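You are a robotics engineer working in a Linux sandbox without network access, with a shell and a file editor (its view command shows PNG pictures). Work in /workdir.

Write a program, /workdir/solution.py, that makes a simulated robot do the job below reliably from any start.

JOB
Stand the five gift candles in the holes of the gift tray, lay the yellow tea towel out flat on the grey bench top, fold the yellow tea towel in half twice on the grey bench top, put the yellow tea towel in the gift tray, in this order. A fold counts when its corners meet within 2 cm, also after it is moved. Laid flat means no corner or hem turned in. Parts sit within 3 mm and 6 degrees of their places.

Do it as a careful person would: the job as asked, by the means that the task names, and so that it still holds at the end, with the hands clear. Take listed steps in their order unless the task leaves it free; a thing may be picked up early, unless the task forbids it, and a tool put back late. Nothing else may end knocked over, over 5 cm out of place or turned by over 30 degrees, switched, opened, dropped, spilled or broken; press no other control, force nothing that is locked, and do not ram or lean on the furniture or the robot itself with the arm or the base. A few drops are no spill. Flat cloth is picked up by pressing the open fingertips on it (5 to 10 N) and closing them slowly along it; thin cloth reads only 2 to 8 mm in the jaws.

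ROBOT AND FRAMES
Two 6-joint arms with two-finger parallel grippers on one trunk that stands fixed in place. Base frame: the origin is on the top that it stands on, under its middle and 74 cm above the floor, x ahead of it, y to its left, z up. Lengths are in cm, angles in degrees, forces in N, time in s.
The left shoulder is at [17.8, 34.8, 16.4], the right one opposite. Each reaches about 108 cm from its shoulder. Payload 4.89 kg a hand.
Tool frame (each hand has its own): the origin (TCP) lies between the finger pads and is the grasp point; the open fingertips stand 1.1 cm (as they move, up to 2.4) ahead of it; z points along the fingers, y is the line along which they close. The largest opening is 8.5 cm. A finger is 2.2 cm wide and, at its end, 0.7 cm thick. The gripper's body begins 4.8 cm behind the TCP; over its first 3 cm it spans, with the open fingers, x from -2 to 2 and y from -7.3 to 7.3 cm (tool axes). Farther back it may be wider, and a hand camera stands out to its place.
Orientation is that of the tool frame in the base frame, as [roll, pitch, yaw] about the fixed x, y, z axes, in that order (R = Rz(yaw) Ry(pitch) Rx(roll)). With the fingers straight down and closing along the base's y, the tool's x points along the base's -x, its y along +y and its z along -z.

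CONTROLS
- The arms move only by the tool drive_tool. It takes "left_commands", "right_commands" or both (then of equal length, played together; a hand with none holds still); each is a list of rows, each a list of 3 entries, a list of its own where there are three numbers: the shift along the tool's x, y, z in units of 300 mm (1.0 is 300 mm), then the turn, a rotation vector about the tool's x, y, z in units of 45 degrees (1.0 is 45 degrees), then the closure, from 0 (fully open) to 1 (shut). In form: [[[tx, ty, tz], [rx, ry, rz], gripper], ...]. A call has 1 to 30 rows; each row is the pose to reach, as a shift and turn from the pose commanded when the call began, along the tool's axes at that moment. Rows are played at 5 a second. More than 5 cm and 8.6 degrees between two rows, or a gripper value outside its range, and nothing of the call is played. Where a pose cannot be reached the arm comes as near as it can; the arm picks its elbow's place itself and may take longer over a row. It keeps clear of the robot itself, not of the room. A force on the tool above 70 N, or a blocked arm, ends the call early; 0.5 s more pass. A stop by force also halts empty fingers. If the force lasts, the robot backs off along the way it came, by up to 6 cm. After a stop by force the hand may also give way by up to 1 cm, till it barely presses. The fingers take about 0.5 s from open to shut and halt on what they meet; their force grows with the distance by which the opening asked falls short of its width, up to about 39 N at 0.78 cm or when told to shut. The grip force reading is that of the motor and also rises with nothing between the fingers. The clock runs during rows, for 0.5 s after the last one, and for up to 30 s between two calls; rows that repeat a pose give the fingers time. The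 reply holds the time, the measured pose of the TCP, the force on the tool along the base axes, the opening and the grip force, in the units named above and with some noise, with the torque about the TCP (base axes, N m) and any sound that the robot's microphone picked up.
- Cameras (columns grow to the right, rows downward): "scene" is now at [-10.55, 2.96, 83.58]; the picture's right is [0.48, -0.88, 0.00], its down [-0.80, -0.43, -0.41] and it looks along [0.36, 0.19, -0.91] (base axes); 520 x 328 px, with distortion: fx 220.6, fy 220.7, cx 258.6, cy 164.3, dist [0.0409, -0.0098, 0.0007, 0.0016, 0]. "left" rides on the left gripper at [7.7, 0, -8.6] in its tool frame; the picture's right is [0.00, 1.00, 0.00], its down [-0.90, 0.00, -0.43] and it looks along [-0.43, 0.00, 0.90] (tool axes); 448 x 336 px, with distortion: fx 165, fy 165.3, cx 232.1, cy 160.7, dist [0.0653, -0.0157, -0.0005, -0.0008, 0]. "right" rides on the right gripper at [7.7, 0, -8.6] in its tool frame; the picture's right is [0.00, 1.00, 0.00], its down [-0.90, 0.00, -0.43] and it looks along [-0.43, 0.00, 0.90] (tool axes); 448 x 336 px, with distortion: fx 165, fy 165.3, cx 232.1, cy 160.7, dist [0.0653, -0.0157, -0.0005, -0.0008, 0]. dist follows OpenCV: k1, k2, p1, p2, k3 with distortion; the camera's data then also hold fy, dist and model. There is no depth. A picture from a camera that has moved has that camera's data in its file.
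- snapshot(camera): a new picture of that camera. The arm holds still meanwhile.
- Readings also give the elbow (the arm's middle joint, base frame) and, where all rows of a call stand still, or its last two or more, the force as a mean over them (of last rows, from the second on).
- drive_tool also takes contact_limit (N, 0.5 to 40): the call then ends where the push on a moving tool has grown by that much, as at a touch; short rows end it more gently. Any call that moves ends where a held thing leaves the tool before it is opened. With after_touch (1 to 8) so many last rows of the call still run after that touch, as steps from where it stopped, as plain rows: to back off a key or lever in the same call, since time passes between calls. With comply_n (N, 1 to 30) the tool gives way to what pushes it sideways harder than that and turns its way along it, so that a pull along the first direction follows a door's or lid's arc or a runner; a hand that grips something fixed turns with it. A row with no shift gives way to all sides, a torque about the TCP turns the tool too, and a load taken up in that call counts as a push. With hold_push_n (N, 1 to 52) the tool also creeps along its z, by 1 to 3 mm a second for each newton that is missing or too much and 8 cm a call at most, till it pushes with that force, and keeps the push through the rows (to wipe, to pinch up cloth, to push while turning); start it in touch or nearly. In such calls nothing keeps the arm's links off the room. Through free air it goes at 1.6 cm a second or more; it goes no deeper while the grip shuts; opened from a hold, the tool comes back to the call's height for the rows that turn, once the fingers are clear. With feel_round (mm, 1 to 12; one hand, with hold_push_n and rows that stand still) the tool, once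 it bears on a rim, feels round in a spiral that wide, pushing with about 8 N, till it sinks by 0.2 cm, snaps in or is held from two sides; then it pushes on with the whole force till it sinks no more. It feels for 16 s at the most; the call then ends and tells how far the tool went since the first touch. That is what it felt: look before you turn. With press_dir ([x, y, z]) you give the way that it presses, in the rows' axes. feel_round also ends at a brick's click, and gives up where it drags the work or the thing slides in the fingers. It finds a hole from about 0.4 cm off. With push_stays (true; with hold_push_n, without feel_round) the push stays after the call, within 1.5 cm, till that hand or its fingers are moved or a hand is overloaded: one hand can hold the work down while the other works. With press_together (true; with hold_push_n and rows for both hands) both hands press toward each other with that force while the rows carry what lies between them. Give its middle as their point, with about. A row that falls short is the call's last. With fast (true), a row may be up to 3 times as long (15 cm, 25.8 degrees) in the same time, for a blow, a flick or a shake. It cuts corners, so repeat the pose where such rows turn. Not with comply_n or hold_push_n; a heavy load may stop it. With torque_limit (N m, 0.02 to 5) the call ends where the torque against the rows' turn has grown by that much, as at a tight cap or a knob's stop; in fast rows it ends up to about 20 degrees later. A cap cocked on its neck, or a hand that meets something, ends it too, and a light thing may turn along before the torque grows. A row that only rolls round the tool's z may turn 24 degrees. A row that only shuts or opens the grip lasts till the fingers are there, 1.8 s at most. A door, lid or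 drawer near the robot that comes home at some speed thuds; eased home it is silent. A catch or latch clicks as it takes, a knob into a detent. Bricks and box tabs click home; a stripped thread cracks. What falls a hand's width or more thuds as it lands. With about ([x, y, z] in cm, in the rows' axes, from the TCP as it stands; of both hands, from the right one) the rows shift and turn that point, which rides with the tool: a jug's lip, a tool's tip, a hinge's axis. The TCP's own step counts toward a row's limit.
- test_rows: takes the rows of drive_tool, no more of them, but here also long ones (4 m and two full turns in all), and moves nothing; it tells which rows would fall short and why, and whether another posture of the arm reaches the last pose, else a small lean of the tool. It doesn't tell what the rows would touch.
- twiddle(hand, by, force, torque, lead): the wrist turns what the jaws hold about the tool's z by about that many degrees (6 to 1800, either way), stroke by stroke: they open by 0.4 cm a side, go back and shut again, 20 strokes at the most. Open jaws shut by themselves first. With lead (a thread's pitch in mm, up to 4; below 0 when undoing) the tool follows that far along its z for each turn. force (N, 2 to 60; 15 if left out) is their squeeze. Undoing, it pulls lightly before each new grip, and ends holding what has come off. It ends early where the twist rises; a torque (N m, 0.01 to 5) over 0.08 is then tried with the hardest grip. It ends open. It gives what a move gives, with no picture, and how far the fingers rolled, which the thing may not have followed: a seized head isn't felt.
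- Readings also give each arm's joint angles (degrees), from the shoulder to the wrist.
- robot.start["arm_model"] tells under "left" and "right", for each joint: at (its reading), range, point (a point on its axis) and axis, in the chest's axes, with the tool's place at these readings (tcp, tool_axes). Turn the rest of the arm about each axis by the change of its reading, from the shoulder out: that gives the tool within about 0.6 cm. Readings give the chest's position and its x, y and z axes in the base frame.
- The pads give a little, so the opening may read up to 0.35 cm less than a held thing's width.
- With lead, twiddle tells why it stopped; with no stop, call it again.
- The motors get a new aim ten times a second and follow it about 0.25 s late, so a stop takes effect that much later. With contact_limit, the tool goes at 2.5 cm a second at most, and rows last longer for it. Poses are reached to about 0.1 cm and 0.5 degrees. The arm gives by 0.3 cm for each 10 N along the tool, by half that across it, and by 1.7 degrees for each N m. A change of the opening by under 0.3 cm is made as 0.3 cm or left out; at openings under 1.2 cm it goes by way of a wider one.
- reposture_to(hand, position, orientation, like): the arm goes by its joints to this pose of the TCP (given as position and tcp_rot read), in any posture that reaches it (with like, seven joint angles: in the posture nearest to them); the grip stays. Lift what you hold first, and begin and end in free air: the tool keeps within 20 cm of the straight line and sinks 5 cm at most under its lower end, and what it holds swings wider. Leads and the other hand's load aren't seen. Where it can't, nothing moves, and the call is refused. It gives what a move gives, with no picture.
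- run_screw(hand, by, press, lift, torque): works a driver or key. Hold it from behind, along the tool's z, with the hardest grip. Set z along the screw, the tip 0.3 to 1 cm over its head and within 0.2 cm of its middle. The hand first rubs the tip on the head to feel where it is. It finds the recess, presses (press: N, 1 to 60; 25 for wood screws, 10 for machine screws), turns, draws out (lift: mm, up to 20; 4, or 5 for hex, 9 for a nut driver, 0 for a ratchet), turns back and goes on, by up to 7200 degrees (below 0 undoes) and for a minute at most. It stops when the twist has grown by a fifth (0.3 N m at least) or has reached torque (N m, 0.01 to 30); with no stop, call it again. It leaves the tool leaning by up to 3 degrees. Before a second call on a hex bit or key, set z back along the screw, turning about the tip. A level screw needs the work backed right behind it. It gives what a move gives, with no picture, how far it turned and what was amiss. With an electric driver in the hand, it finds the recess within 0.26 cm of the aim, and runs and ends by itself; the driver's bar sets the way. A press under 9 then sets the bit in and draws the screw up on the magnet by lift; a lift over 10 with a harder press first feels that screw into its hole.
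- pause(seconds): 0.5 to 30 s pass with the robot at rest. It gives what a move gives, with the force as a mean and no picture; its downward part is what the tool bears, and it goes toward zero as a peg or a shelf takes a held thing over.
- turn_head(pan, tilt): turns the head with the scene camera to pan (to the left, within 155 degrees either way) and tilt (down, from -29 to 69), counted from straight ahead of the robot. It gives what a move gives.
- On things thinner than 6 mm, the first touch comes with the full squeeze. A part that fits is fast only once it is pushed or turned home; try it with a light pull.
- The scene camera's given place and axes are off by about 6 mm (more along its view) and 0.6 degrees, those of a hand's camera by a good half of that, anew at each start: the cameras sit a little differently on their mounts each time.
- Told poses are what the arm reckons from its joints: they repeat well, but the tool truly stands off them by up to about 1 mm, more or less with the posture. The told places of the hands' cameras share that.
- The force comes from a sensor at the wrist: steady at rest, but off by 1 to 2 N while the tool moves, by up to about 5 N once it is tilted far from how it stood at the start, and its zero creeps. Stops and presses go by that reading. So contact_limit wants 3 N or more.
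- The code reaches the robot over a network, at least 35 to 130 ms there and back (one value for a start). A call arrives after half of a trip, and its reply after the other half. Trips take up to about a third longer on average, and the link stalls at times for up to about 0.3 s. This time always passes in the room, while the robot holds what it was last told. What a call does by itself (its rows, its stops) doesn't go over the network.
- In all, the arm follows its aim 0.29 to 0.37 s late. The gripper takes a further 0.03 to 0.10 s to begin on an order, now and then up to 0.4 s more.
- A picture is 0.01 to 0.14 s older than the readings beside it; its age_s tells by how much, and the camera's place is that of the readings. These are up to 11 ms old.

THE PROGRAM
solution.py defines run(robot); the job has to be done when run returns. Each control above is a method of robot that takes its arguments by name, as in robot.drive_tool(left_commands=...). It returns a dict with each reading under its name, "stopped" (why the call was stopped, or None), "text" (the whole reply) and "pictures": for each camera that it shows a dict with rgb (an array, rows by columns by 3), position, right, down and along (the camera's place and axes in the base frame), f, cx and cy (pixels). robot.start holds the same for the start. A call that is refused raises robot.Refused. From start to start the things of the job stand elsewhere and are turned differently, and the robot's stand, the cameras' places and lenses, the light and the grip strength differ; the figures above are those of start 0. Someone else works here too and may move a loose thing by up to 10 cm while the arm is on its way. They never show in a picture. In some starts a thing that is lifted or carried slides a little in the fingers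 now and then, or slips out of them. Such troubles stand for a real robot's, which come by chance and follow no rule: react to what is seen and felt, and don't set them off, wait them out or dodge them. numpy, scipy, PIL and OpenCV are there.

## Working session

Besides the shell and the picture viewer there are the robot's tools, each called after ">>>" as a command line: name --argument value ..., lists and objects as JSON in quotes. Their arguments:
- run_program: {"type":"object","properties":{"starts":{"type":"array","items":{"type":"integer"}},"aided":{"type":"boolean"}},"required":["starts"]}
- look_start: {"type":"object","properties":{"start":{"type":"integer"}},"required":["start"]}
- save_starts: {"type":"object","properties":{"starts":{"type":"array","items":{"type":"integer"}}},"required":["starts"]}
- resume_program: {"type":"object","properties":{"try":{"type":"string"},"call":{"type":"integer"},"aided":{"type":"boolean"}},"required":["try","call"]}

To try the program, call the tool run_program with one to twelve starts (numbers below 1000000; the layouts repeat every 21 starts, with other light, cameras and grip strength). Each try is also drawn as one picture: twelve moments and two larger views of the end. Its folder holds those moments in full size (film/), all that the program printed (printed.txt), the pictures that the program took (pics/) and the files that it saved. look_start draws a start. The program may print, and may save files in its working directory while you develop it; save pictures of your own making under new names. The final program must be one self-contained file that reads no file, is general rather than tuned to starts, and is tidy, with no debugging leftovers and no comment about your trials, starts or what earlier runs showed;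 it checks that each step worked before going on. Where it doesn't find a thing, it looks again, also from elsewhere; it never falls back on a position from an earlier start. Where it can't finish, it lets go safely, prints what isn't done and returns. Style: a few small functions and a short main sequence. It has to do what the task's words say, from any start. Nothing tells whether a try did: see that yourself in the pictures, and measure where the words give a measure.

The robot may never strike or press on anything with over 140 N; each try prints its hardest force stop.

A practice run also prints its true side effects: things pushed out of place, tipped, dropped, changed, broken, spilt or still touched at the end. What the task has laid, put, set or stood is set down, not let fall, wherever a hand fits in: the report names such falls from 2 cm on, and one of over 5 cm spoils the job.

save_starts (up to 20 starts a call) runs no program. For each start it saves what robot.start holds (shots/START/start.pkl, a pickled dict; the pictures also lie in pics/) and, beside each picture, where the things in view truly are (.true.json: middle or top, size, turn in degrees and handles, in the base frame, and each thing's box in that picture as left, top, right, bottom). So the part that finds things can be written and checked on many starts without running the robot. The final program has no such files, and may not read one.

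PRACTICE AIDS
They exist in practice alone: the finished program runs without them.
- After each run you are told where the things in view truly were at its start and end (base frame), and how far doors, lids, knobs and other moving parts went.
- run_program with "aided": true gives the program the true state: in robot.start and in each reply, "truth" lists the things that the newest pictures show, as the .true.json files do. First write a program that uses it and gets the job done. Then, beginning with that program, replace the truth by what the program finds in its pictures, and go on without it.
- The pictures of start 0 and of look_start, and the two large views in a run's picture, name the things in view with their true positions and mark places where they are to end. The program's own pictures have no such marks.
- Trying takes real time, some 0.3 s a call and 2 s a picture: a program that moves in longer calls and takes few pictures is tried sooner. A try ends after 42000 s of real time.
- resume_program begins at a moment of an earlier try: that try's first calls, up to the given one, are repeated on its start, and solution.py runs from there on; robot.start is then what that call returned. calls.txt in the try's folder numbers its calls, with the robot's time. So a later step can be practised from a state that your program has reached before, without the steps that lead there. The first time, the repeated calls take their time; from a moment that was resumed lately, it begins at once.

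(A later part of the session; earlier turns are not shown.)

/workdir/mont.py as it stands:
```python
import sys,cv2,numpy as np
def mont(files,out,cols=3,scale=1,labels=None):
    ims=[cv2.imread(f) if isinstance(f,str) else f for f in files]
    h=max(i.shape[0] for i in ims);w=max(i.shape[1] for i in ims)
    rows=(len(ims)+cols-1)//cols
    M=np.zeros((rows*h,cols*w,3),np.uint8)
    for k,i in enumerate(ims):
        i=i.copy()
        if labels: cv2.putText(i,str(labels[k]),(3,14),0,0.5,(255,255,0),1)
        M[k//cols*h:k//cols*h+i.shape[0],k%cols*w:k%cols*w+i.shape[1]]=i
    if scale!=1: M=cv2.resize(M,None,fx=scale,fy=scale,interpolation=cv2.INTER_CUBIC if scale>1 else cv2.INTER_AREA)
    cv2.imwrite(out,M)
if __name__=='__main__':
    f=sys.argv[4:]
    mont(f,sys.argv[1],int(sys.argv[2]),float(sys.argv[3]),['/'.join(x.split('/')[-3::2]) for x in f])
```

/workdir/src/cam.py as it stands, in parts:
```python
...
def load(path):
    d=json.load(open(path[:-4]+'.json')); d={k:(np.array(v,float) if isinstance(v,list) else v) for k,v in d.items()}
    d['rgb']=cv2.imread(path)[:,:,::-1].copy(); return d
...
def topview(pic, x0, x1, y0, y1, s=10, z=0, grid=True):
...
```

>>> run_program --starts '[0,14,12]' --aided true

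```text
start 0: the program ran to its end; ended at 70 s after 46 calls; force stops 0; side effects: none; picture: runs/007_start0/film.png
truly, at the start (base frame, cm): gift tray middle [33.3, 18.9, 1.5], turned 99.0 degrees; gift candle middle [47.7, 43.4, 3.5], turned -168.0 degrees; gift candle middle [39.5, 46.7, 3.5], turned 89.0 degrees; gift candle middle [18.2, 48.7, 3.5], turned 90.0 degrees; gift candle middle [29.9, 45.8, 3.5], turned -149.0 degrees; gift candle middle [20.6, 40.1, 2.6], turned 84.0 degrees; yellow tea towel middle [34.6, -14.5, 1.9], its own corners [[24.3, -20.6, 0.1], [30.4, -13.4, 0.1], [32.1, -1.0, 4.6], [46.0, -18.6, 0.1]], 22% lying open; grey bench top top [15.7, -10.4, 0.0], turned -90.0 degrees; gift tray top [33.8, 16.0, 0.5], turned 99.0 degrees; green t-shirt middle [15.7, 69.3, 3.6], its own corners (two of the hem, then the upper outer ends) [[23.6, 69.0, 0.3], [16.1, 67.1, 0.2], [13.8, 79.3, 0.1], [21.6, 62.2, 0.3]], the middle of its top edge [6.3, 74.6, 0.2], 18% lying open; candle board middle [32.7, 46.9, 0.5], turned 89.0 degrees; tealight pack middle [49.2, -46.8, 1.0], turned 93.0 degrees; birthday candle pack middle [41.4, -46.8, 0.9], turned 93.0 degrees; matchbox middle [33.8, -46.8, 0.8], turned 93.0 degrees
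truly, at the end (base frame, cm): gift tray middle [33.3, 18.9, 1.5], turned 99.0 degrees; gift candle middle [47.7, 43.4, 3.5], turned -168.0 degrees; gift candle middle [39.5, 46.7, 3.5], turned 89.0 degrees; gift candle middle [18.2, 48.7, 3.5], turned 90.0 degrees; gift candle middle [29.9, 45.8, 3.5], turned -149.0 degrees; gift candle middle [20.6, 40.1, 2.6], turned 84.0 degrees; yellow tea towel middle [34.1, -24.6, 0.8], its own corners [[55.6, -35.6, 0.1], [50.3, -16.1, 0.1], [23.7, -6.5, 0.3], [18.5, -30.8, 2.7]], 59% lying open; grey bench top top [15.7, -10.4, 0.0], turned -90.0 degrees; gift tray top [33.8, 16.0, 0.5], turned 99.0 degrees; candle board middle [32.7, 46.9, 0.5], turned 89.0 degrees; birthday candle pack middle [41.4, -46.8, 0.9], turned 93.0 degrees; tealight pack middle [49.2, -46.8, 1.0], turned 93.0 degrees; matchbox middle [33.8, -46.8, 0.8], turned 93.0 degrees
truly, parts that move: green mailer right inner wall turns from 90 (shut) to 0 (open) degrees: 0 at the start, 0 to 0 on the way, 0 at the end; green mailer right wall top turns from 90 (shut) to 0 (open) degrees: 0 at the start, 0 to 0 on the way, 0 at the end; green mailer right back ear turns from 90 (shut) to 0 (open) degrees: 0 at the start, 0 to 0 on the way, 0 at the end; green mailer right outer wall turns from 90 (shut) to 0 (open) degrees: -0 at the start, -0 to -0 on the way, -0 at the end; green mailer right lid wing turns from 90 (shut) to 0 (open) degrees: 0 at the start, 0 to 0 on the way, 0 at the end; green mailer right front ear turns from 90 (shut) to 0 (open) degrees: -0 at the start, -0 to -0 on the way, -0 at the end
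.3, 1.9] w 8.52 0.1 q [15.8, 29.8, 0.0, 63.7, 46.9, 38.0, -143.0]
az45 t 27.5 [35.3, -18.6, 44.8] [[39.0, -19.2, 27.5], [31.2, -13.9, 21.3], [42.6, -18.5, 36.7], [41.1, -16.6, 62.4]] 0.09 64.4 real 155
 t 29.3 left [54.75, -9.92, 33.26] [-179.8, 64.7, 26.0] F [0.3, -1.6, 1.2] w 8.52 0.0 q [22.2, 63.8, 0.0, 1.1, 10.1, 47.8, -154.5]
az20 t 29.3 [35.3, -18.7, 44.9] [[39.0, -19.3, 27.5], [31.2, -14.0, 21.3], [42.6, -18.6, 36.7], [41.1, -16.6, 62.4]] 0.09 64.4 real 168
turn 97.43140797117252
az45 t 39.1 [39.4, -20.7, 44.6] [[39.2, -16.4, 27.4], [35.9, -25.8, 20.9], [37.9, -13.6, 36.7], [36.7, -15.6, 62.4]] 0.09 64.2 real 223
az135 t 42.4 [39.4, -20.7, 44.7] [[39.2, -16.4, 27.5], [35.9, -25.7, 21.0], [37.9, -13.5, 36.7], [36.7, -15.6, 62.5]] 0.09 64.3 real 243
az90 t 44.5 [39.4, -20.7, 44.7] [[39.2, -16.4, 27.5], [35.8, -25.7, 21.0], [37.9, -13.5, 36.7], [36.7, -15.6, 62.5]] 0.09 64.3 real 256
pre t 46.0 [39.4, -20.7, 44.7] [[39.2, -16.4, 27.5], [35.9, -25.7, 21.0], [37.9, -13.5, 36.7], [36.7, -15.6, 62.5]] 0.09 64.3 real 264
at t 47.9 [39.4, -20.8, 44.7] [[39.2, -16.6, 27.5], [36.1, -25.5, 21.0], [37.0, -13.5, 36.8], [36.7, -15.6, 62.5]] 0.09 64.3 real 274
 t 49.8 left [37.91, -13.75, 37.38] [178.6, 75.1, 89.7] F [0.9, 0.3, 2.8] w 0.16 38.9 q [28.6, 9.4, 0.0, 117.5, 188.8, 33.0, -24.5]
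shut t 49.8 [39.5, -20.7, 44.7] [[38.1, -16.4, 27.4], [36.1, -26.0, 20.8], [37.9, -14.0, 37.0], [36.7, -15.6, 62.5]] 0.08 64.3 real 287
 t 54.1 left [41.96, -3.52, 54.97] [-180.0, 0.1, 90.2] F [0.0, -2.5, -0.8] w 0.16 38.5 q [38.3, 20.1, 0.0, 34.3, 54.4, 89.9, -51.5]
 t 54.1 right [41.93, -32.49, 54.96] [-179.8, 0.1, -82.5] F [-0.2, 3.0, 0.1] w 0.4 39.1 q [-6.4, -11.5, 0.0, 69.0, 57.7, 89.9, -103.9]
spread t 54.1 [41.9, -24.6, 37.6] [[50.4, -32.0, 17.7], [37.7, -16.8, 11.8], [42.0, -3.2, 54.7], [41.3, -29.5, 53.8]] 0.1 56.3 real 314
out t 55.8 [53.3, -24.5, 37.6] [[62.3, -32.6, 18.0], [54.1, -16.8, 11.1], [50.9, -3.2, 54.6], [52.0, -29.4, 53.7]] 0.1 56.3 real 324
 t 64.2 left [19.09, -3.53, 3.27] [179.9, 0.1, 90.2] F [0.3, -3.2, -0.5] w 0.16 38.4 q [57.5, 14.1, 0.0, 126.2, 140.4, 90.0, -32.3]
 t 64.2 right [18.87, -32.35, 3.6] [157.0, -19.6, -78.7] F [1.4, 4.6, 0.4] w 0.36 39.2 q [13.7, -15.5, 0.0, 152.3, 111.8, 107.0, -79.8]
laid t 64.2 [34.0, -24.2, 1.1] [[55.6, -35.6, 0.1], [50.3, -16.1, 0.1], [19.1, -3.2, 3.0], [18.2, -29.9, 2.0]] 0.57 4.7 real 383
free t 69.6 [34.1, -24.6, 0.8] [[55.6, -35.6, 0.1], [50.3, -16.1, 0.1], [23.7, -6.5, 0.3], [18.5, -30.8, 2.7]] 0.59 5.3 real 397

start 14: the program ran to its end; ended at 70 s after 46 calls; force stops 0; side effects: none; picture: runs/007_start14/film.png
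truly, at the start (base frame, cm): gift tray middle [34.6, 19.3, 1.5], turned 88.0 degrees; gift candle middle [45.5, 45.5, 3.5], turned 93.0 degrees; gift candle middle [38.7, 45.1, 3.5], turned 93.0 degrees; gift candle middle [31.9, 44.8, 3.5], turned 93.0 degrees; gift candle middle [22.2, 41.2, 3.5], turned 132.0 degrees; gift candle middle [19.1, 52.2, 1.9], turned 0.0 degrees; yellow tea towel middle [33.3, -10.8, 1.9], its own corners [[23.7, -18.2, 0.1], [28.9, -9.3, 0.1], [28.8, 2.5, 2.8], [49.8, -11.5, 0.1]], 23% lying open; grey bench top top [15.7, -10.3, 0.0], turned -90.0 degrees; gift tray top [34.5, 16.4, 0.5], turned 88.0 degrees; green t-shirt middle [15.6, 69.3, 3.6], its own corners (two of the hem, then the upper outer ends) [[23.6, 69.0, 0.3], [16.1, 67.1, 0.2], [13.8, 79.3, 0.1], [21.6, 62.2, 0.3]], the middle of its top edge [6.3, 74.7, 0.2], 18% lying open; candle board middle [31.9, 44.8, 0.5], turned 93.0 degrees
truly, at the end (base frame, cm): gift tray middle [34.6, 19.3, 1.5], turned 88.0 degrees; gift candle middle [45.5, 45.5, 3.5], turned 93.0 degrees; gift candle middle [38.7, 45.1, 3.5], turned 93.0 degrees; gift candle middle [31.9, 44.8, 3.5], turned 93.0 degrees; gift candle middle [22.2, 41.2, 3.5], turned 132.0 degrees; gift candle middle [19.1, 52.2, 1.9], turned 0.0 degrees; yellow tea towel middle [21.0, -3.1, 2.2], its own corners [[27.3, -0.8, 0.1], [17.9, -1.8, 0.1], [31.4, -15.9, 0.1], [5.1, -13.6, 0.1]], 28% lying open; grey bench top top [15.7, -10.3, 0.0], turned -90.0 degrees; gift tray top [34.5, 16.4, 0.5], turned 88.0 degrees; candle board middle [31.9, 44.8, 0.5], turned 93.0 degrees; birthday candle pack middle [41.4, -46.8, 0.9], turned 93.0 degrees; tealight pack middle [49.2, -46.8, 1.0], turned 93.0 degrees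; matchbox middle [33.8, -46.8, 0.8], turned 93.0 degrees
truly, parts that move: green mailer right inner wall turns from 90 (shut) to 0 (open) degrees: 0 at the start, 0 to 0 on the way, 0 at the end; green mailer right wall top turns from 90 (shut) to 0 (open) degrees: 0 at the start, 0 to 0 on the way, 0 at the end; green mailer right back ear turns from 90 (shut) to 0 (open) degrees: 0 at the start, 0 to 0 on the way, 0 at the end; green mailer right outer wall turns from 90 (shut) to 0 (open) degrees: -0 at the start, -0 to -0 on the way, -0 at the end; green mailer right lid wing turns from 90 (shut) to 0 (open) degrees: 0 at the start, 0 to 0 on the way, 0 at the end; green mailer right front ear turns from 90 (shut) to 0 (open) degrees: -0 at the start, -0 to -0 on the way, -0 at the end
-3.9, -0.3, -1.9] w 8.52 0.2 q [15.7, 29.4, 0.0, 64.5, 48.0, 37.6, -142.8]
az45 t 27.5 [34.7, -18.3, 38.8] [[39.3, -18.8, 18.3], [28.2, -15.6, 13.2], [35.2, -16.7, 37.8], [35.3, -17.6, 53.6]] 0.13 62.1 real 119
 t 29.5 left [54.73, -9.92, 33.31] [-179.7, 64.9, 26.1] F [-2.8, -0.2, -1.7] w 8.52 0.1 q [22.2, 63.8, 0.0, 1.2, 10.0, 47.7, -154.7]
az20 t 29.5 [34.6, -18.4, 38.8] [[39.3, -18.8, 18.3], [28.2, -15.7, 13.2], [35.2, -16.7, 37.8], [35.3, -17.6, 53.6]] 0.13 62.1 real 129
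turn -65.09523119190479
az45 t 38.0 [36.4, -15.1, 38.6] [[38.2, -19.5, 18.0], [35.9, -8.1, 13.0], [37.8, -14.6, 37.8], [37.5, -15.7, 53.4]] 0.12 62.1 real 185
az135 t 41.4 [36.4, -15.1, 38.6] [[38.2, -19.5, 18.0], [35.9, -8.1, 12.9], [37.8, -14.6, 37.8], [37.5, -15.7, 53.4]] 0.12 62.0 real 206
az90 t 43.8 [36.4, -15.1, 38.6] [[38.2, -19.5, 18.0], [35.9, -8.1, 13.0], [37.8, -14.6, 37.8], [37.5, -15.7, 53.4]] 0.12 62.0 real 221
pre t 45.3 [36.4, -15.1, 38.6] [[38.2, -19.5, 18.0], [35.9, -8.1, 13.0], [37.8, -14.6, 37.8], [37.5, -15.7, 53.4]] 0.12 62.0 real 232
at t 47.2 [36.2, -17.7, 38.5] [[36.5, -21.1, 17.7], [36.9, -15.4, 12.3], [38.3, -16.0, 37.9], [37.6, -16.5, 53.3]] 0.1 62.0 real 246
 t 48.6 left [37.82, -14.85, 38.52] [179.0, 75.3, 92.4] F [-4.5, -0.9, -1.6] w 1.92 0.1 q [30.5, 9.5, 0.0, 115.9, 190.1, 36.6, -21.0]
shut t 48.6 [36.8, -18.2, 38.5] [[39.0, -21.6, 18.0], [38.3, -13.1, 13.1], [37.8, -17.0, 38.0], [37.5, -16.6, 53.4]] 0.08 62.0 real 255
 t 53.6 left [41.98, -3.6, 55.02] [180.0, 0.1, 90.0] F [-0.4, -1.8, -0.7] w 0.24 23.9 q [38.4, 20.3, 0.0, 33.8, 54.2, 89.9, -51.6]
 t 53.6 right [41.93, -32.47, 55.03] [179.9, 0.3, 115.0] F [-0.1, 2.6, -0.2] w 0.16 22.0 q [-6.2, -11.4, 0.0, 68.8, 57.6, 90.2, 58.9]
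spread t 53.6 [41.4, -11.2, 44.3] [[43.6, -0.9, 23.1], [38.0, -4.3, 32.5], [44.4, -17.2, 33.4], [38.3, -31.8, 45.1]] 0.12 55.8 real 288
out t 55.4 [50.3, -11.0, 44.2] [[49.9, -0.8, 22.9], [45.3, -3.9, 32.5], [51.3, -17.1, 33.4], [49.3, -31.7, 44.9]] 0.13 55.6 real 298
 t 64.0 left [19.12, -3.44, 3.4] [179.8, 0.3, 90.0] F [0.9, -4.2, 4.3] w 0.24 23.9 q [57.4, 13.8, 0.0, 126.5, 140.7, 90.0, -32.6]
 t 64.0 right [18.74, -32.2, 3.67] [-152.5, 12.0, 117.6] F [1.1, 3.7, -0.3] w 0.16 22.0 q [13.9, -15.8, 0.0, 152.2, 111.4, 106.7, 83.0]
laid t 64.0 [23.2, -11.6, 1.0] [[29.3, -2.4, 0.4], [19.4, -6.9, 0.1], [37.0, -18.3, 0.1], [15.9, -32.4, 0.1]] 0.3 4.2 real 356
free t 69.5 [21.0, -3.1, 2.2] [[27.3, -0.8, 0.1], [17.9, -1.8, 0.1], [31.4, -15.9, 0.1], [5.1, -13.6, 0.1]] 0.28 9.6 real 381

start 12: the program ran to its end; ended at 65 s after 46 calls; force stops 0; side effects: none; picture: runs/007_start12/film.png
truly, at the start (base frame, cm): gift tray middle [31.1, 16.7, 1.5], turned 110.0 degrees; gift candle middle [48.6, 44.9, 3.5], turned 90.0 degrees; gift candle middle [41.8, 44.9, 3.5], turned 90.0 degrees; gift candle middle [35.0, 44.8, 3.5], turned 90.0 degrees; gift candle middle [27.7, 36.9, 1.9], turned -178.0 degrees; yellow tea towel middle [34.3, -16.0, 1.7], its own corners [[23.4, -21.2, 0.1], [29.2, -14.3, 0.1], [32.0, 0.5, 0.2], [52.7, -23.8, 0.1]], 30% lying open; grey bench top top [15.7, -10.3, 0.0], turned -90.0 degrees; gift tray top [32.1, 14.0, 0.5], turned 110.0 degrees; tealight pack middle [49.2, -46.8, 1.0], turned 93.0 degrees; birthday candle pack middle [41.4, -46.8, 0.9], turned 93.0 degrees; candle board middle [35.0, 44.8, 0.5], turned 90.0 degrees
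truly, at the end (base frame, cm): gift tray middle [30.7, 17.5, 1.5], turned 107.0 degrees; gift candle middle [48.6, 44.9, 3.5], turned 90.0 degrees; gift candle middle [41.8, 44.9, 3.5], turned 90.0 degrees; gift candle middle [35.0, 44.8, 3.5], turned 90.0 degrees; gift candle middle [27.7, 36.9, 1.9], turned -178.0 degrees; gift candle middle [17.5, 47.2, 3.1], turned -131.0 degrees; yellow tea towel middle [36.4, -19.1, 0.7], its own corners [[38.0, -29.4, 0.1], [49.4, -4.6, 0.1], [15.6, -2.7, 0.1], [18.2, -36.0, 1.0]], 64% lying open; grey bench top top [15.7, -10.3, 0.0], turned -90.0 degrees; gift tray top [31.5, 14.7, 0.5], turned 107.0 degrees; candle board middle [35.0, 44.8, 0.5], turned 90.0 degrees; birthday candle pack middle [41.4, -46.8, 0.9], turned 93.0 degrees; tealight pack middle [49.2, -46.8, 1.0], turned 93.0 degrees; matchbox middle [33.8, -46.8, 0.8], turned 93.0 degrees
truly, parts that move: green mailer right inner wall turns from 90 (shut) to 0 (open) degrees: 0 at the start, 0 to 0 on the way, 0 at the end; green mailer right wall top turns from 90 (shut) to 0 (open) degrees: 0 at the start, 0 to 0 on the way, 0 at the end; green mailer right back ear turns from 90 (shut) to 0 (open) degrees: 0 at the start, 0 to 0 on the way, 0 at the end; green mailer right outer wall turns from 90 (shut) to 0 (open) degrees: -0 at the start, -0 to -0 on the way, -0 at the end; green mailer right lid wing turns from 90 (shut) to 0 (open) degrees: 0 at the start, 0 to 0 on the way, 0 at the end; green mailer right front ear turns from 90 (shut) to 0 (open) degrees: -0 at the start, -0 to -0 on the way, -0 at the end
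.5, 0.4, -0.7] w 8.53 0.1 q [15.7, 29.5, 0.0, 64.2, 47.8, 37.8, -143.0]
az45 t 24.4 [38.1, -18.1, 31.7] [[40.1, -15.7, 15.4], [36.1, -22.8, 4.8], [42.8, -13.6, 28.8], [38.9, -17.9, 62.7]] 0.12 62.7 real 83
 t 26.2 left [54.71, -9.93, 33.34] [179.8, 65.0, 25.8] F [-0.7, 0.4, 0.0] w 8.53 0.0 q [22.1, 62.4, 0.0, 4.0, 11.4, 47.6, -154.8]
az20 t 26.2 [38.1, -18.1, 31.7] [[40.5, -15.7, 15.4], [35.4, -22.6, 4.8], [43.5, -14.0, 28.8], [38.9, -17.9, 62.7]] 0.13 62.7 real 91
turn 53.9726266148964
az45 t 34.3 [38.3, -18.1, 31.7] [[37.3, -14.8, 15.4], [40.9, -22.7, 4.8], [37.5, -11.6, 28.8], [38.7, -17.3, 62.8]] 0.13 62.8 real 122
az135 t 37.6 [38.3, -18.1, 31.7] [[37.7, -14.7, 15.4], [40.6, -22.8, 4.8], [38.1, -11.5, 28.8], [38.7, -17.3, 62.7]] 0.13 62.7 real 135
az90 t 39.7 [38.3, -18.1, 31.7] [[37.5, -14.9, 15.4], [40.9, -22.6, 4.8], [37.6, -11.6, 28.8], [38.7, -17.3, 62.7]] 0.13 62.7 real 143
pre t 41.0 [38.3, -18.1, 31.7] [[37.6, -14.6, 15.4], [40.8, -22.7, 4.7], [37.8, -11.5, 28.8], [38.7, -17.3, 62.7]] 0.13 62.7 real 147
at t 42.9 [38.2, -18.3, 31.7] [[37.7, -14.6, 15.4], [40.6, -23.0, 4.8], [38.4, -11.7, 28.8], [38.7, -17.3, 62.7]] 0.13 62.7 real 155
 t 44.8 left [37.61, -11.88, 29.44] [-179.4, 75.1, 94.1] F [-1.2, 0.3, -1.5] w 0.15 42.8 q [27.1, 15.8, 0.0, 125.3, 203.5, 33.7, -23.3]
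shut t 44.8 [38.6, -17.9, 31.7] [[38.7, -15.2, 15.4], [41.1, -22.3, 4.8], [37.6, -11.5, 28.8], [38.7, -17.3, 62.7]] 0.12 62.7 real 162
 t 49.4 left [41.95, -3.51, 55.05] [-179.9, 0.1, 90.3] F [-0.1, -0.2, -0.4] w 0.15 43.0 q [38.3, 20.1, 0.0, 34.2, 54.2, 89.9, -51.4]
 t 49.4 right [42.04, -32.54, 55.04] [-179.9, -0.4, -125.8] F [-0.2, 0.1, -0.2] w 0.15 43.2 q [-6.1, -11.1, 0.0, 68.4, 57.3, 90.4, -60.3]
spread t 49.4 [42.4, -18.4, 30.0] [[35.2, -32.5, 6.7], [38.6, -3.0, 6.6], [41.9, -2.8, 55.2], [42.5, -31.9, 54.1]] 0.13 55.5 real 183
out t 51.3 [52.2, -18.5, 30.0] [[46.5, -34.3, 6.6], [49.6, -2.7, 6.4], [50.9, -2.8, 55.2], [53.1, -31.9, 54.1]] 0.12 55.4 real 191
 t 60.1 left [18.84, -3.54, 3.28] [-180.0, -0.1, 90.1] F [0.2, -0.2, 0.1] w 0.15 42.9 q [57.8, 14.1, 0.0, 126.1, 140.1, 90.0, -32.1]
 t 60.1 right [18.86, -32.55, 3.58] [177.8, -30.2, -125.7] F [1.0, -1.7, 0.5] w 0.15 42.7 q [13.5, -15.4, 0.0, 152.3, 111.8, 107.4, -36.2]
laid t 60.1 [36.3, -19.1, 0.9] [[38.0, -29.4, 0.1], [49.4, -4.6, 0.1], [18.8, -2.8, 3.5], [19.0, -32.4, 2.4]] 0.62 4.0 real 239
free t 64.9 [36.4, -19.1, 0.7] [[38.0, -29.4, 0.1], [49.4, -4.6, 0.1], [15.6, -2.7, 0.1], [18.2, -36.0, 1.0]] 0.64 3.3 real 253
```

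```bash
cd /workdir; ls runs
```

```text
002_start1
004_start9
005_start9
006_start9
007_start0
007_start12
007_start14
```

```bash
cd /workdir; for s in 0 14 12; do grep -E 'stopped|pinched' runs/007_start$s/printed.txt | cut -c1-170; echo; done; python3 - <<'E'
import glob
from mont import mont
f=[]
for s in (0,14,12):
    p=sorted(glob.glob(f'runs/007_start{s}/pics/*.png'))[3:]
    f+=[p[i] for i in (0,1,3,7,9,11,13,15,17,20)]
mont(f,'v/a.png',5,0.72,[x[9:].replace('pics/','') for x in f])
E
```

```text
stopped: stopped in row 5 (right hand): the force on the tool changed by as much as was asked; the commanded pose now lies on the row's line, as far along as the tool got
pinched t 12.6 right [43.65, -17.71, 2.64] [179.7, 0.6, 160.1] F [0.4, 1.9, 8.0] w 0.96 32.9 q [15.5, 12.0, 0.0, 130.9, 143.5, 90.1, 35.3]
stopped: stopped in row 7 (left hand): the arm was blocked; the commanded pose is now the measured one
stopped: stopped in row 5 (left hand): the arm was blocked (upper arm on something outside); the commanded pose is now the measured one

stopped: stopped in row 4 (right hand): the force on the tool changed by as much as was asked; the commanded pose now lies on the row's line, as far along as the tool got
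pinched t 12.6 right [47.29, -11.4, 2.7] [-179.9, 0.3, 177.7] F [-0.5, -0.8, 7.2] w 0.16 21.7 q [21.5, 19.2, 0.0, 120.0, 139.4, 90.2, 23.8]
stopped: stopped in row 7 (left hand): the arm was blocked; the commanded pose is now the measured one
stopped: stopped in row 5 (left hand): the arm was blocked (upper arm on something outside); the commanded pose is now the measured one

stopped: stopped in row 4 (right hand): the force on the tool changed by as much as was asked; the commanded pose now lies on the row's line, as far along as the tool got
pinched t 10.4 right [50.49, -22.8, 2.58] [-180.0, 0.3, 157.1] F [1.4, 0.7, 7.7] w 0.15 43.5 q [7.4, 16.2, 0.0, 124.9, 141.3, 90.2, 30.2]
stopped: stopped in row 6 (left hand): the arm was blocked; the commanded pose is now the measured one
stopped: stopped in row 3 (left hand): the arm was blocked (upper arm on something outside); the commanded pose is now the measured one
```

View /workdir/v/a.png

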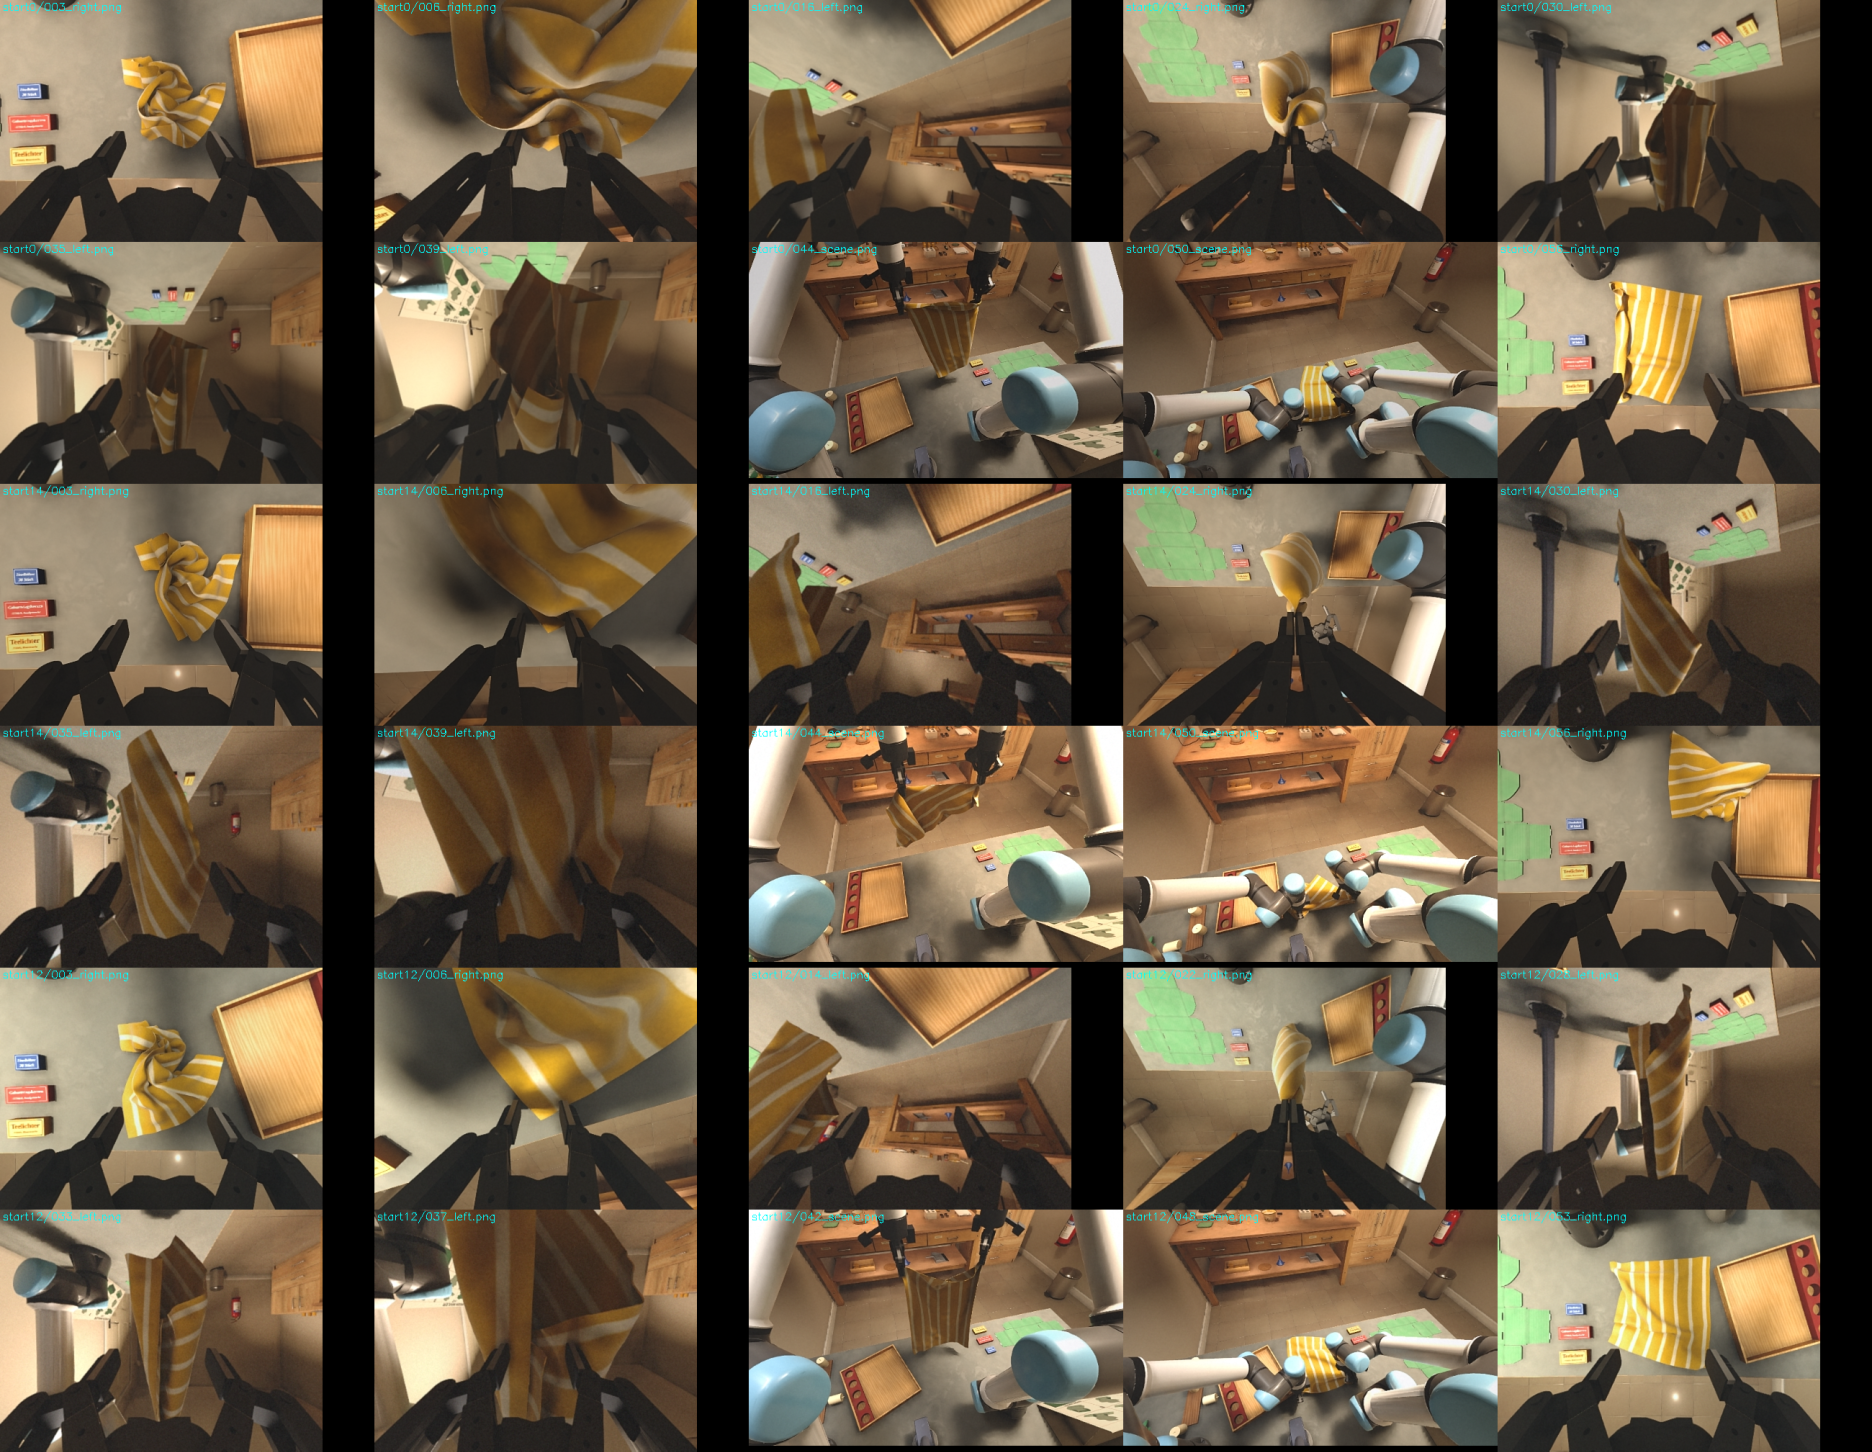

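```bash
cd /workdir; grep -A1 -E 'blocked' runs/007_start12/printed.txt | cut -c1-200; python3 - <<'E'
import pickle,glob,sys
sys.path[:0]=['src','.']
from cam import *; from mont import mont
for f in sorted(glob.glob('runs/007_start12/snap*az135*')):
    d=pickle.load(open(f,'rb')); print(d['text'][:200], d.keys())
ims=[topview(load(p),0,60,-52,12,10) for p in ['runs/007_start12/pics/053_right.png','runs/007_start0/pics/056_right.png']]
mont(ims,'v/a.png',2)
E
```

```text
stopped: stopped in row 6 (left hand): the arm was blocked; the commanded pose is now the measured one
 t 17.6 left [36.42, 12.4, 31.3] [-173.3, 27.1, 164.3] F [-0.3, -0.3, -0.9] w 8.53 0.1 q [24.1, -26.4, 0.0, 125.8, 127.1, 87.2, 7.5]
--
stopped: stopped in row 3 (left hand): the arm was blocked (upper arm on something outside); the commanded pose is now the measured one
 t 19.6 left [37.45, 11.25, 30.92] [-172.0, 29.6, 160.2] F [-0.7, -0.4, -1.0] w 8.53 0.1 q [22.8, -25.2, 0.0, 127.1, 131.8, 83.5, 2.6]
taken dict_keys(['stopped', 'text', 'taken', 'truth', 'pictures'])
taken dict_keys(['stopped', 'text', 'taken', 'truth', 'pictures'])
```

View /workdir/v/a.png

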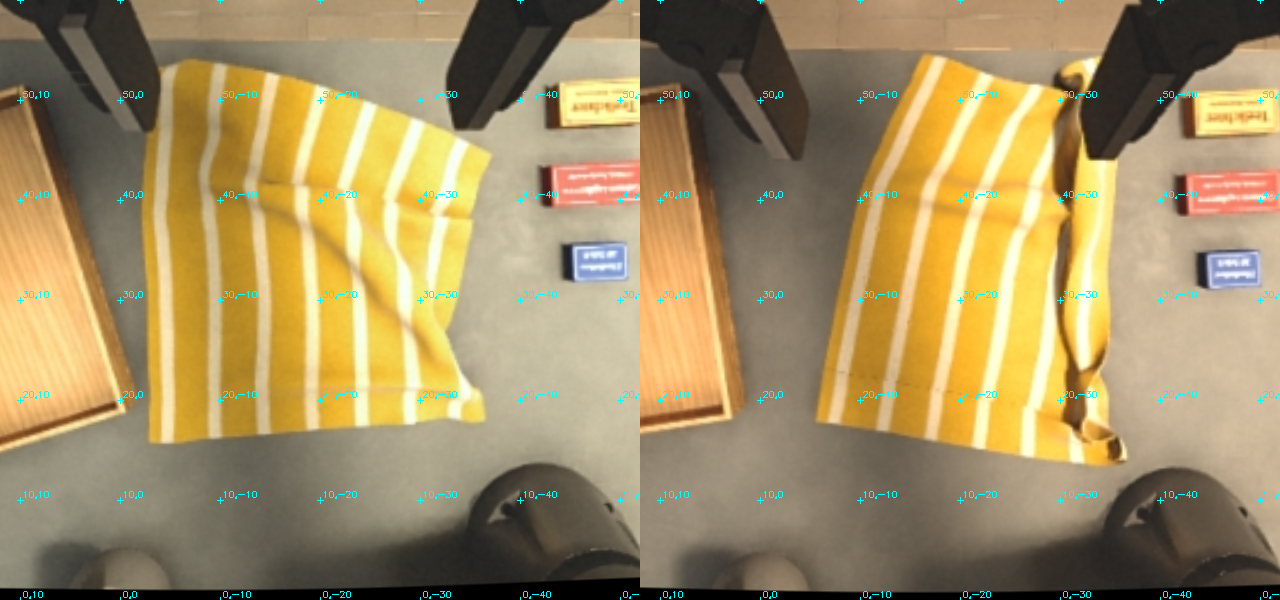

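```bash
cd /workdir; cat > src/a_core.py <<'E'
"""Stands five candles in the gift tray, then spreads and folds the tea towel and lays it in the tray.

Lengths are in cm, angles in degrees. A hand's pose is [x, y, z, lean_x, lean_y, yaw]: the fingers
point down and are turned by yaw, then the wrist is tipped toward (lean_x, lean_y).
"""
import itertools

import cv2
import numpy as np
from numpy.linalg import norm
from scipy import ndimage, optimize
from scipy.spatial.transform import Rotation

HANDS = ("left", "right")
UP = np.array([0.0, 0.0, 1.0])
BENCH_FRONT, BACK_WALL, LEFT_WALL = 55.0, -23.6, 83.0
CAMERA_ON_TOOL = np.array([7.7, 0.0, -8.6])
FULL_OPENING = 8.5


class Failed(Exception):
    """A step did not work."""


# ---------------------------------------------------------------- geometry

def heading(angle):
    return np.array([np.cos(np.radians(angle)), np.sin(np.radians(angle))])


def bearing(vector):
    return np.degrees(np.arctan2(vector[1], vector[0]))


def wrap(angle, period=360.0):
    return (angle + period / 2) % period - period / 2


def unit(vector):
    return vector / np.maximum(norm(vector, axis=-1, keepdims=True), 1e-9)


def pose_at(xy, z, yaw=0.0, lean=(0.0, 0.0)):
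    return np.array([xy[0], xy[1], z, lean[0], lean[1], yaw], float)


def shifted(pose, shift):
    return pose + np.r_[shift, np.zeros(6 - len(shift))]


def at_height(pose, z):
    return shifted(pose, UP * (z - pose[2]))


def tool_axes(pose):
    lean = Rotation.from_rotvec([-pose[4], pose[3], 0], degrees=True)
    return (lean * Rotation.from_euler("z", pose[5], degrees=True)).as_matrix() * [-1, 1, -1]


def pose_from(position, axes, near_yaw=0.0):
    back = -axes[:, 2]
    pose = pose_at(position, position[2], 0, unit(back[:2]) * bearing([back[2], norm(back[:2])]))
    turned = tool_axes(pose).T @ axes[:, 0]
    pose[5] = near_yaw + wrap(-bearing(turned) - near_yaw)
    return pose


def segment_distance(points, a, b):
    along = np.clip((points - a) @ (b - a) / ((b - a) @ (b - a)), 0, 1)
    return norm(points - a - along[..., None] * (b - a), axis=-1)


# ---------------------------------------------------------------- the robot

class Rig:
    """The robot, driven by poses in the base frame."""

    def __init__(self, robot):
        self.robot, self.state = robot, robot.start
        self.yaw = dict.fromkeys(HANDS, 0.0)
        self.opening = {hand: min(self.width(hand), FULL_OPENING) for hand in HANDS}
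        self.mount = {camera: np.zeros(6) for camera in HANDS}
        self.base = {hand: np.add(robot.start["arm_model"][hand]["point"][0], robot.start["chest position"])
                     for hand in HANDS}

    def pose(self, hand):
        axes = Rotation.from_euler("xyz", self.state[hand + "_tcp_rot"], degrees=True).as_matrix()
        return pose_from(self.state[hand + "_position"], axes, self.yaw[hand])

    def width(self, hand):
        return self.state[hand + "_width"]

    def force(self, hand):
        return np.array(self.state[hand + "_wrist_force"])

    def pause(self, seconds):
        self.state = self.robot.pause(seconds=seconds)

    def picture(self, hand):
        reply = self.robot.snapshot(camera=hand)
        self.truth = reply.get("truth")  # dbg
        return remounted(reply["pictures"][hand], self.mount[hand])

    def margin(self, hand, pose):
        """How far the arm is from its limits, from itself, the head's post and the walls."""
        mirror = np.array([1, -1 if hand == "left" else 1, 1])
        base, tcp = self.base[hand] * mirror, pose[:3] * mirror
        x, y, z = tool_axes(pose).T * mirror
        wrist = tcp - 24.2 * z
        radius = norm((wrist - base)[:2])
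        if radius < 15:
            return radius - 35
        out = np.r_[heading(bearing(wrist - base) - np.degrees(np.arcsin(13.4 / radius))), 0]
        side = np.array([-out[1], out[0], 0])
        link = unit(np.cross(z, side))
        forearm_end = wrist - 10 * link - 12.7 * side
        ahead, above = (forearm_end - base) @ out, (forearm_end - base)[2]
        reach = np.hypot(ahead, above)
        if not 13 < reach < 80:
            return min(reach - 13, 80 - reach) - 1
        shoulder = np.arctan2(ahead, above) - np.arccos((42.5 ** 2 + reach ** 2 - 39.2 ** 2) / (85 * reach))
        elbow = base + 42.5 * (np.sin(shoulder) * out + np.cos(shoulder) * UP)
        roll = bearing([-link @ x, np.cross(-link, x) @ z])
        parts = np.array([wrist - 11 * link, wrist, tcp - 12 * z, tcp - 5 * z + 3 * y, tcp - 5 * z - 3 * y,
                          tcp + z, tcp + 7.7 * x - 9.6 * z])
        radii = np.array([5.5, 5.0, 4.5, 3.0, 3.0, 3.0, 3.0])
        bodies = [(base * [1, 1, 0], base, 8.0), (base, base + 14 * side, 7.5),
                  (base + 13.8 * side, elbow + 13.8 * side, 6.5), (0 * UP, 85 * UP, 4.0)]
        gaps = [np.min(segment_distance(parts, a, b) - radii) - size for a, b, size in bodies]
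        walls = [min(elbow[0], (elbow + 19.5 * side)[0]) - 7.5 - BACK_WALL,
                 LEFT_WALL - 9 - max((np.array([forearm_end, wrist, parts[-1]]) * mirror)[:, 1])]
        limits = [80 - reach, reach - 13, (170 - abs(roll)) / 5, (0.96 - abs(z @ side)) * 50]
        return min(gaps + walls + limits)

    def stance(self, hand, pose):
        """The pose with the least lean at which the arm has room."""
        for lean in (0, 10, 20, 30, 40, 50):
            options = [pose_at(pose, pose[2], pose[5], lean * heading(a)) for a in range(0, 360 if lean else 1, 20)]
            best = max(options, key=lambda option: self.margin(hand, option))
            if self.margin(hand, best) > 0.5:
                return best
        raise Failed(f"the {hand} hand can't reach {pose[:3].round()}")

    def rows(self, start, points):
        axes = tool_axes(start)
        return [[(axes.T @ (point[:3] - start[:3]) / 30).tolist(),
                 (Rotation.from_matrix(axes.T @ tool_axes(point)).as_rotvec(degrees=True) / 45).tolist(),
                 float(np.clip(1 - point[6] / FULL_OPENING, 0, 1))] for point in points]

    def move(self, paths, opening=None, step=4.0, least=1, settle=0, **options):
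        """Drives hands through their poses together, `step` cm a row. True if the way was cut short."""
        corners = []
        for hand, path in paths.items():
            goal = self.opening[hand] if opening is None else opening
            corners.append([np.r_[self.pose(hand), self.opening[hand]]] + [np.r_[p, goal] for p in np.atleast_2d(path)])
        corners = np.swapaxes(corners, 0, 1)
        points = [corners[0]]
        for a, b in zip(corners, corners[1:]):
            turn = norm((b - a)[:, 3:5], axis=1) + abs(b - a)[:, 5]
            count = max(least, norm((b - a)[:, :3], axis=1).max() / step, turn.max() / 8.3)
            points.extend(np.linspace(a, b, int(np.ceil(count)) + 1)[1:])
        points = np.array(points + points[-1:] * settle)
        check_path(self, paths, points)  # dbg
        for first in range(1, len(points), 30):
            commands = {}
            for k, hand in enumerate(paths):
                part = points[first:first + 30, k]
                commands[hand + "_commands"] = self.rows(points[first - 1, k], part)
                self.yaw[hand], self.opening[hand] = part[:, 5].mean(), part[-1, 6]
            self.state = self.robot.drive_tool(**commands, **options)
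            log_move(self, paths)  # dbg
            if self.state["stopped"]:
                return True
        return False

    def grip(self, hands, opening):
        self.move({hand: self.pose(hand) for hand in hands}, opening)
E
cat > src/dbg.py <<'E'
import pickle, time
T0 = time.time()
def log(*a):
    with np.printoptions(precision=2, suppress=True, linewidth=200):
        print(*a, file=open('log.txt', 'a'))
def check_path(rig, paths, points):
    for k, hand in enumerate(paths):
        m = [rig.margin(hand, p) for p in points[1::2, k]]
        if min(m) < 0: log('   !! margin', hand, round(min(m), 1), points[1::2, k][int(np.argmin(m))])
def log_move(rig, paths):
    s = rig.state
    for h in paths:
        log(f"   . t={s['time']} {h}", rig.pose(h), 'F', s[h + '_wrist_force'], 'w', s[h + '_width'], s[h + '_grip_force'])
    for line in s['text'].split('\n'):
        if not line.startswith(('time', 'left_', 'right_', 'chest', 'head', 'left joints', 'right joints', 'stops so')):
            log('   !' if 'as much as was asked' in line else '   !!', line[:50] if 'as much as was asked' in line else line)
def truth(rig, name):
    return [t for t in (getattr(rig, 'truth', None) or []) if t['name'] == name and 'centre' in t]
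def log_towel(rig, tag):
    t = truth(rig, 'yellow tea towel')
    log('#', tag, 't', rig.state['time'], 'real', round(time.time() - T0), *([t[0]['own_corners'], t[0]['lies_open'], t[0]['top_z']] if t else []))
NDUMP = [0]
def dump(name, rgb):
    cv2.imwrite(f'd{NDUMP[0]:03d}_{name}.png', np.ascontiguousarray(np.clip(rgb, 0, 255).astype(np.uint8)[:, :, ::-1])); NDUMP[0] += 1
E
python3 - <<'E'
import pickle,types
exec(open('src/a_core.py').read())
r=types.SimpleNamespace(start=pickle.load(open('shots/9/start.pkl','rb'))); rig=Rig(r)
print(rig.pose('left'), pose_from([1,2,3],tool_axes(np.array([1,2,3,20,-30,70.]))))
import re
D=[]
for l in open('runs/006_start9/log.txt'):
    h,x,y,az,yaw,lean=l.split()[:6]
    if yaw=='179': continue
    p=pose_at((float(x),float(y)),2.5,float(yaw),float(lean)*heading(float(az)))
    D.append((h=='left',rig.margin(h,p),'short' not in l,*p))
D=np.array(D)
for left in (0,1):
  for lo in (-50,-4,-3,-2,-1,-.5,0,.5,1,2):
    hi={-50:-4,2:50,-1:-.5,-.5:0,0:.5,.5:1}.get(lo,lo+1)
    s=D[(D[:,0]==left)&(D[:,1]>=lo)&(D[:,1]<hi)]; print(left,lo,len(s),int(s[:,2].sum()))
np.set_printoptions(precision=1,suppress=True)
print(D[(D[:,1]>0)&(D[:,2]==0)][::4])
E
```

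```text
[ 3.86600000e+01  6.76900000e+01  3.13400000e+01 -1.05233784e-37
  8.59299058e-22  0.00000000e+00] [  1.   2.   3.  20. -30.  70.]
0 -50 69 0
0 -4 38 0
0 -3 47 0
0 -2 121 11
0 -1 32 0
0 -0.5 8 0
0 0 9 3
0 0.5 17 6
0 1 58 31
0 2 87 87
1 -50 9 2
1 -4 9 5
1 -3 33 5
1 -2 36 11
1 -1 20 1
1 -0.5 33 5
1 0 42 14
1 0.5 21 8
1 1 1 1
1 2 0 0
[[  0.    0.3   0.    7.5 -28.    2.5  60.    0.  135. ]
 [  0.    0.9   0.   14.  -32.    2.5  45.    0.   90. ]
 [  0.    1.3   0.   14.  -32.    2.5  60.    0.  135. ]
 [  0.    1.2   0.   14.  -32.    2.5  39.   22.5 -45. ]
 [  0.    1.    0.   14.  -32.    2.5  52.   30.   90. ]
 [  0.    1.    0.   14.  -32.    2.5  30.   52.  -90. ]
 [  0.    1.1   0.   14.  -32.    2.5  22.5  39.    0. ]
 [  0.    1.1   0.   14.  -32.    2.5  22.5  39.  135. ]
 [  0.    1.1   0.   14.  -32.    2.5   0.   60.    0. ]
 [  0.    0.1   0.   20.  -32.    2.5  15.    0.   45. ]
 [  0.    1.1   0.   20.  -32.    2.5  13.    7.5 -45. ]
 [  1.    0.6   0.    7.5  -3.    2.5  30.    0.  -90. ]
 [  1.    0.4   0.    7.5  -3.    2.5  45.    0.   45. ]
 [  1.    0.3   0.    7.5  -3.    2.5  60.    0.   90. ]
 [  1.    0.6   0.    7.5  -3.    2.5  52.   30.  -90. ]
 [  1.    0.1   0.    7.5  -3.    2.5  26.   15.   90. ]
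 [  1.    0.2   0.    7.5  -3.    2.5  30.   52.  -90. ]
 [  1.    0.3   0.    7.5  -3.    2.5  15.   26.  135. ]
 [  1.    0.1   0.    7.5   2.    2.5  45.    0.  -45. ]
 [  1.    0.1   0.    7.5   2.    2.5  39.   22.5 -90. ]
 [  1.    0.1   0.    7.5   2.    2.5  39.   22.5  90. ]
 [  1.    0.3   0.    7.5   2.    2.5  15.   26.   90. ]]
```

```bash
cd /workdir; sed -i 's/(base \* \[1, 1, 0\], base, 8.0)/(base * [1, 1, 0], base, 8.8)/; s/(0 \* UP, 85 \* UP, 4.0)/(0 * UP, 85 * UP, 4.6)/' src/a_core.py
cat > src/b_vision.py <<'E'


# ---------------------------------------------------------------- cameras

def remounted(picture, mount):
    """The picture with its camera shifted and turned by `mount`, in the camera's own axes."""
    axes = np.array([picture["right"], picture["down"], picture["along"]]).T
    right, down, along = (axes @ Rotation.from_rotvec(mount[3:], degrees=True).as_matrix()).T
    return dict(picture, position=picture["position"] + axes @ mount[:3], right=right, down=down, along=along)


def project(picture, points):
    """Pixels (column, row) of points in the base frame."""
    offset = points - picture["position"]
    depth = np.maximum(offset @ picture["along"], 1e-3)
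    x, y = offset @ picture["right"] / depth, offset @ picture["down"] / depth
    k1, k2, p1, p2 = picture["dist"][:4]
    r2 = np.minimum(x * x + y * y, 4)
    gain = 1 + k1 * r2 + k2 * r2 * r2 + 2 * (p1 * y.clip(-2, 2) + p2 * x.clip(-2, 2))
    return np.stack([picture["f"] * (x * gain + p2 * r2) + picture["cx"],
                     picture["fy"] * (y * gain + p1 * r2) + picture["cy"]], -1)


def on_level(picture, points, z):
    """Where the camera's lines of sight through the points meet the height z."""
    rays = points - picture["position"]
    return picture["position"] + rays * ((z - picture["position"][2]) / rays[..., 2:])


def sample(image, pixels):
    pixels = pixels.astype(np.float32)
    return cv2.remap(image.astype(np.float32), pixels[..., 0], pixels[..., 1], cv2.INTER_LINEAR)


def disc(radius):
    return cv2.getStructuringElement(cv2.MORPH_ELLIPSE, (2 * int(radius) + 1,) * 2)


class TopView:
    """A picture redrawn as a map of the bench at height z; rows run along x, columns along y."""
    ORIGIN, SIZE, SCALE = np.array([-10.0, -70.0]), (80, 150), 5

    def __init__(self, picture, z=0.0):
        self.picture, self.z = picture, z
        self.xy = np.moveaxis(np.indices(np.multiply(self.SIZE, self.SCALE)), 0, -1) / self.SCALE + self.ORIGIN
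        self.pixels = project(picture, np.insert(self.xy, 2, z, axis=-1))
        self.rgb = sample(picture["rgb"], self.pixels)

    def cells(self, xy):
        return ((xy[..., :2] - self.ORIGIN) * self.SCALE)[..., ::-1]

    def covered_by(self, points):
        """The part of the map that a convex body with these corners hides."""
        hull = cv2.convexHull(self.cells(on_level(self.picture, points, self.z)).astype(np.int32))
        return cv2.fillConvexPoly(np.zeros(self.rgb.shape[:2], np.uint8), hull, 1) > 0

    def balanced(self):
        """Colours scaled so that the bench is a neutral grey of about 1."""
        rgb = cv2.GaussianBlur(self.rgb, (0, 0), 0.8) + 1
        high, low = rgb.max(-1), rgb.min(-1)
        grey = (low > 0.62 * high) & (high > 60) & (high < 235) & (self.xy[..., 0] < BENCH_FRONT - 1)
        return rgb / np.median(rgb[grey], axis=0)
E
cat > t_seg.py <<'E'
import sys,glob,json,pickle
sys.path[:0]=['src','.']
from cam import load; from mont import mont
exec(open('src/a_core.py').read()+open('src/b_vision.py').read())
fs=['runs/007_start12/pics/053_right.png','runs/007_start0/pics/056_right.png','runs/007_start0/pics/003_right.png','runs/007_start14/pics/006_right.png','runs/004_start9/pics/009_left.png']
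ims=[]
for f in fs:
    v=TopView(load(f)); b=v.balanced()
    y=1-b[...,2]/b[...,1]; g=b[...,1]/b[...,0]
    cm=lambda a,lo,hi: cv2.applyColorMap(np.clip((a-lo)/(hi-lo)*255,0,255).astype(np.uint8),cv2.COLORMAP_TURBO)
    ims+=[i[350:50:-1,480:80:-1] for i in (v.rgb[...,::-1].astype(np.uint8),cm(y,0,1),cm(g,0.5,1.2),cm(b[...,1],0,2.5))]
mont(ims,'v/a.png',4,0.85)
E
python3 t_seg.py
```

```text
(no output)
```

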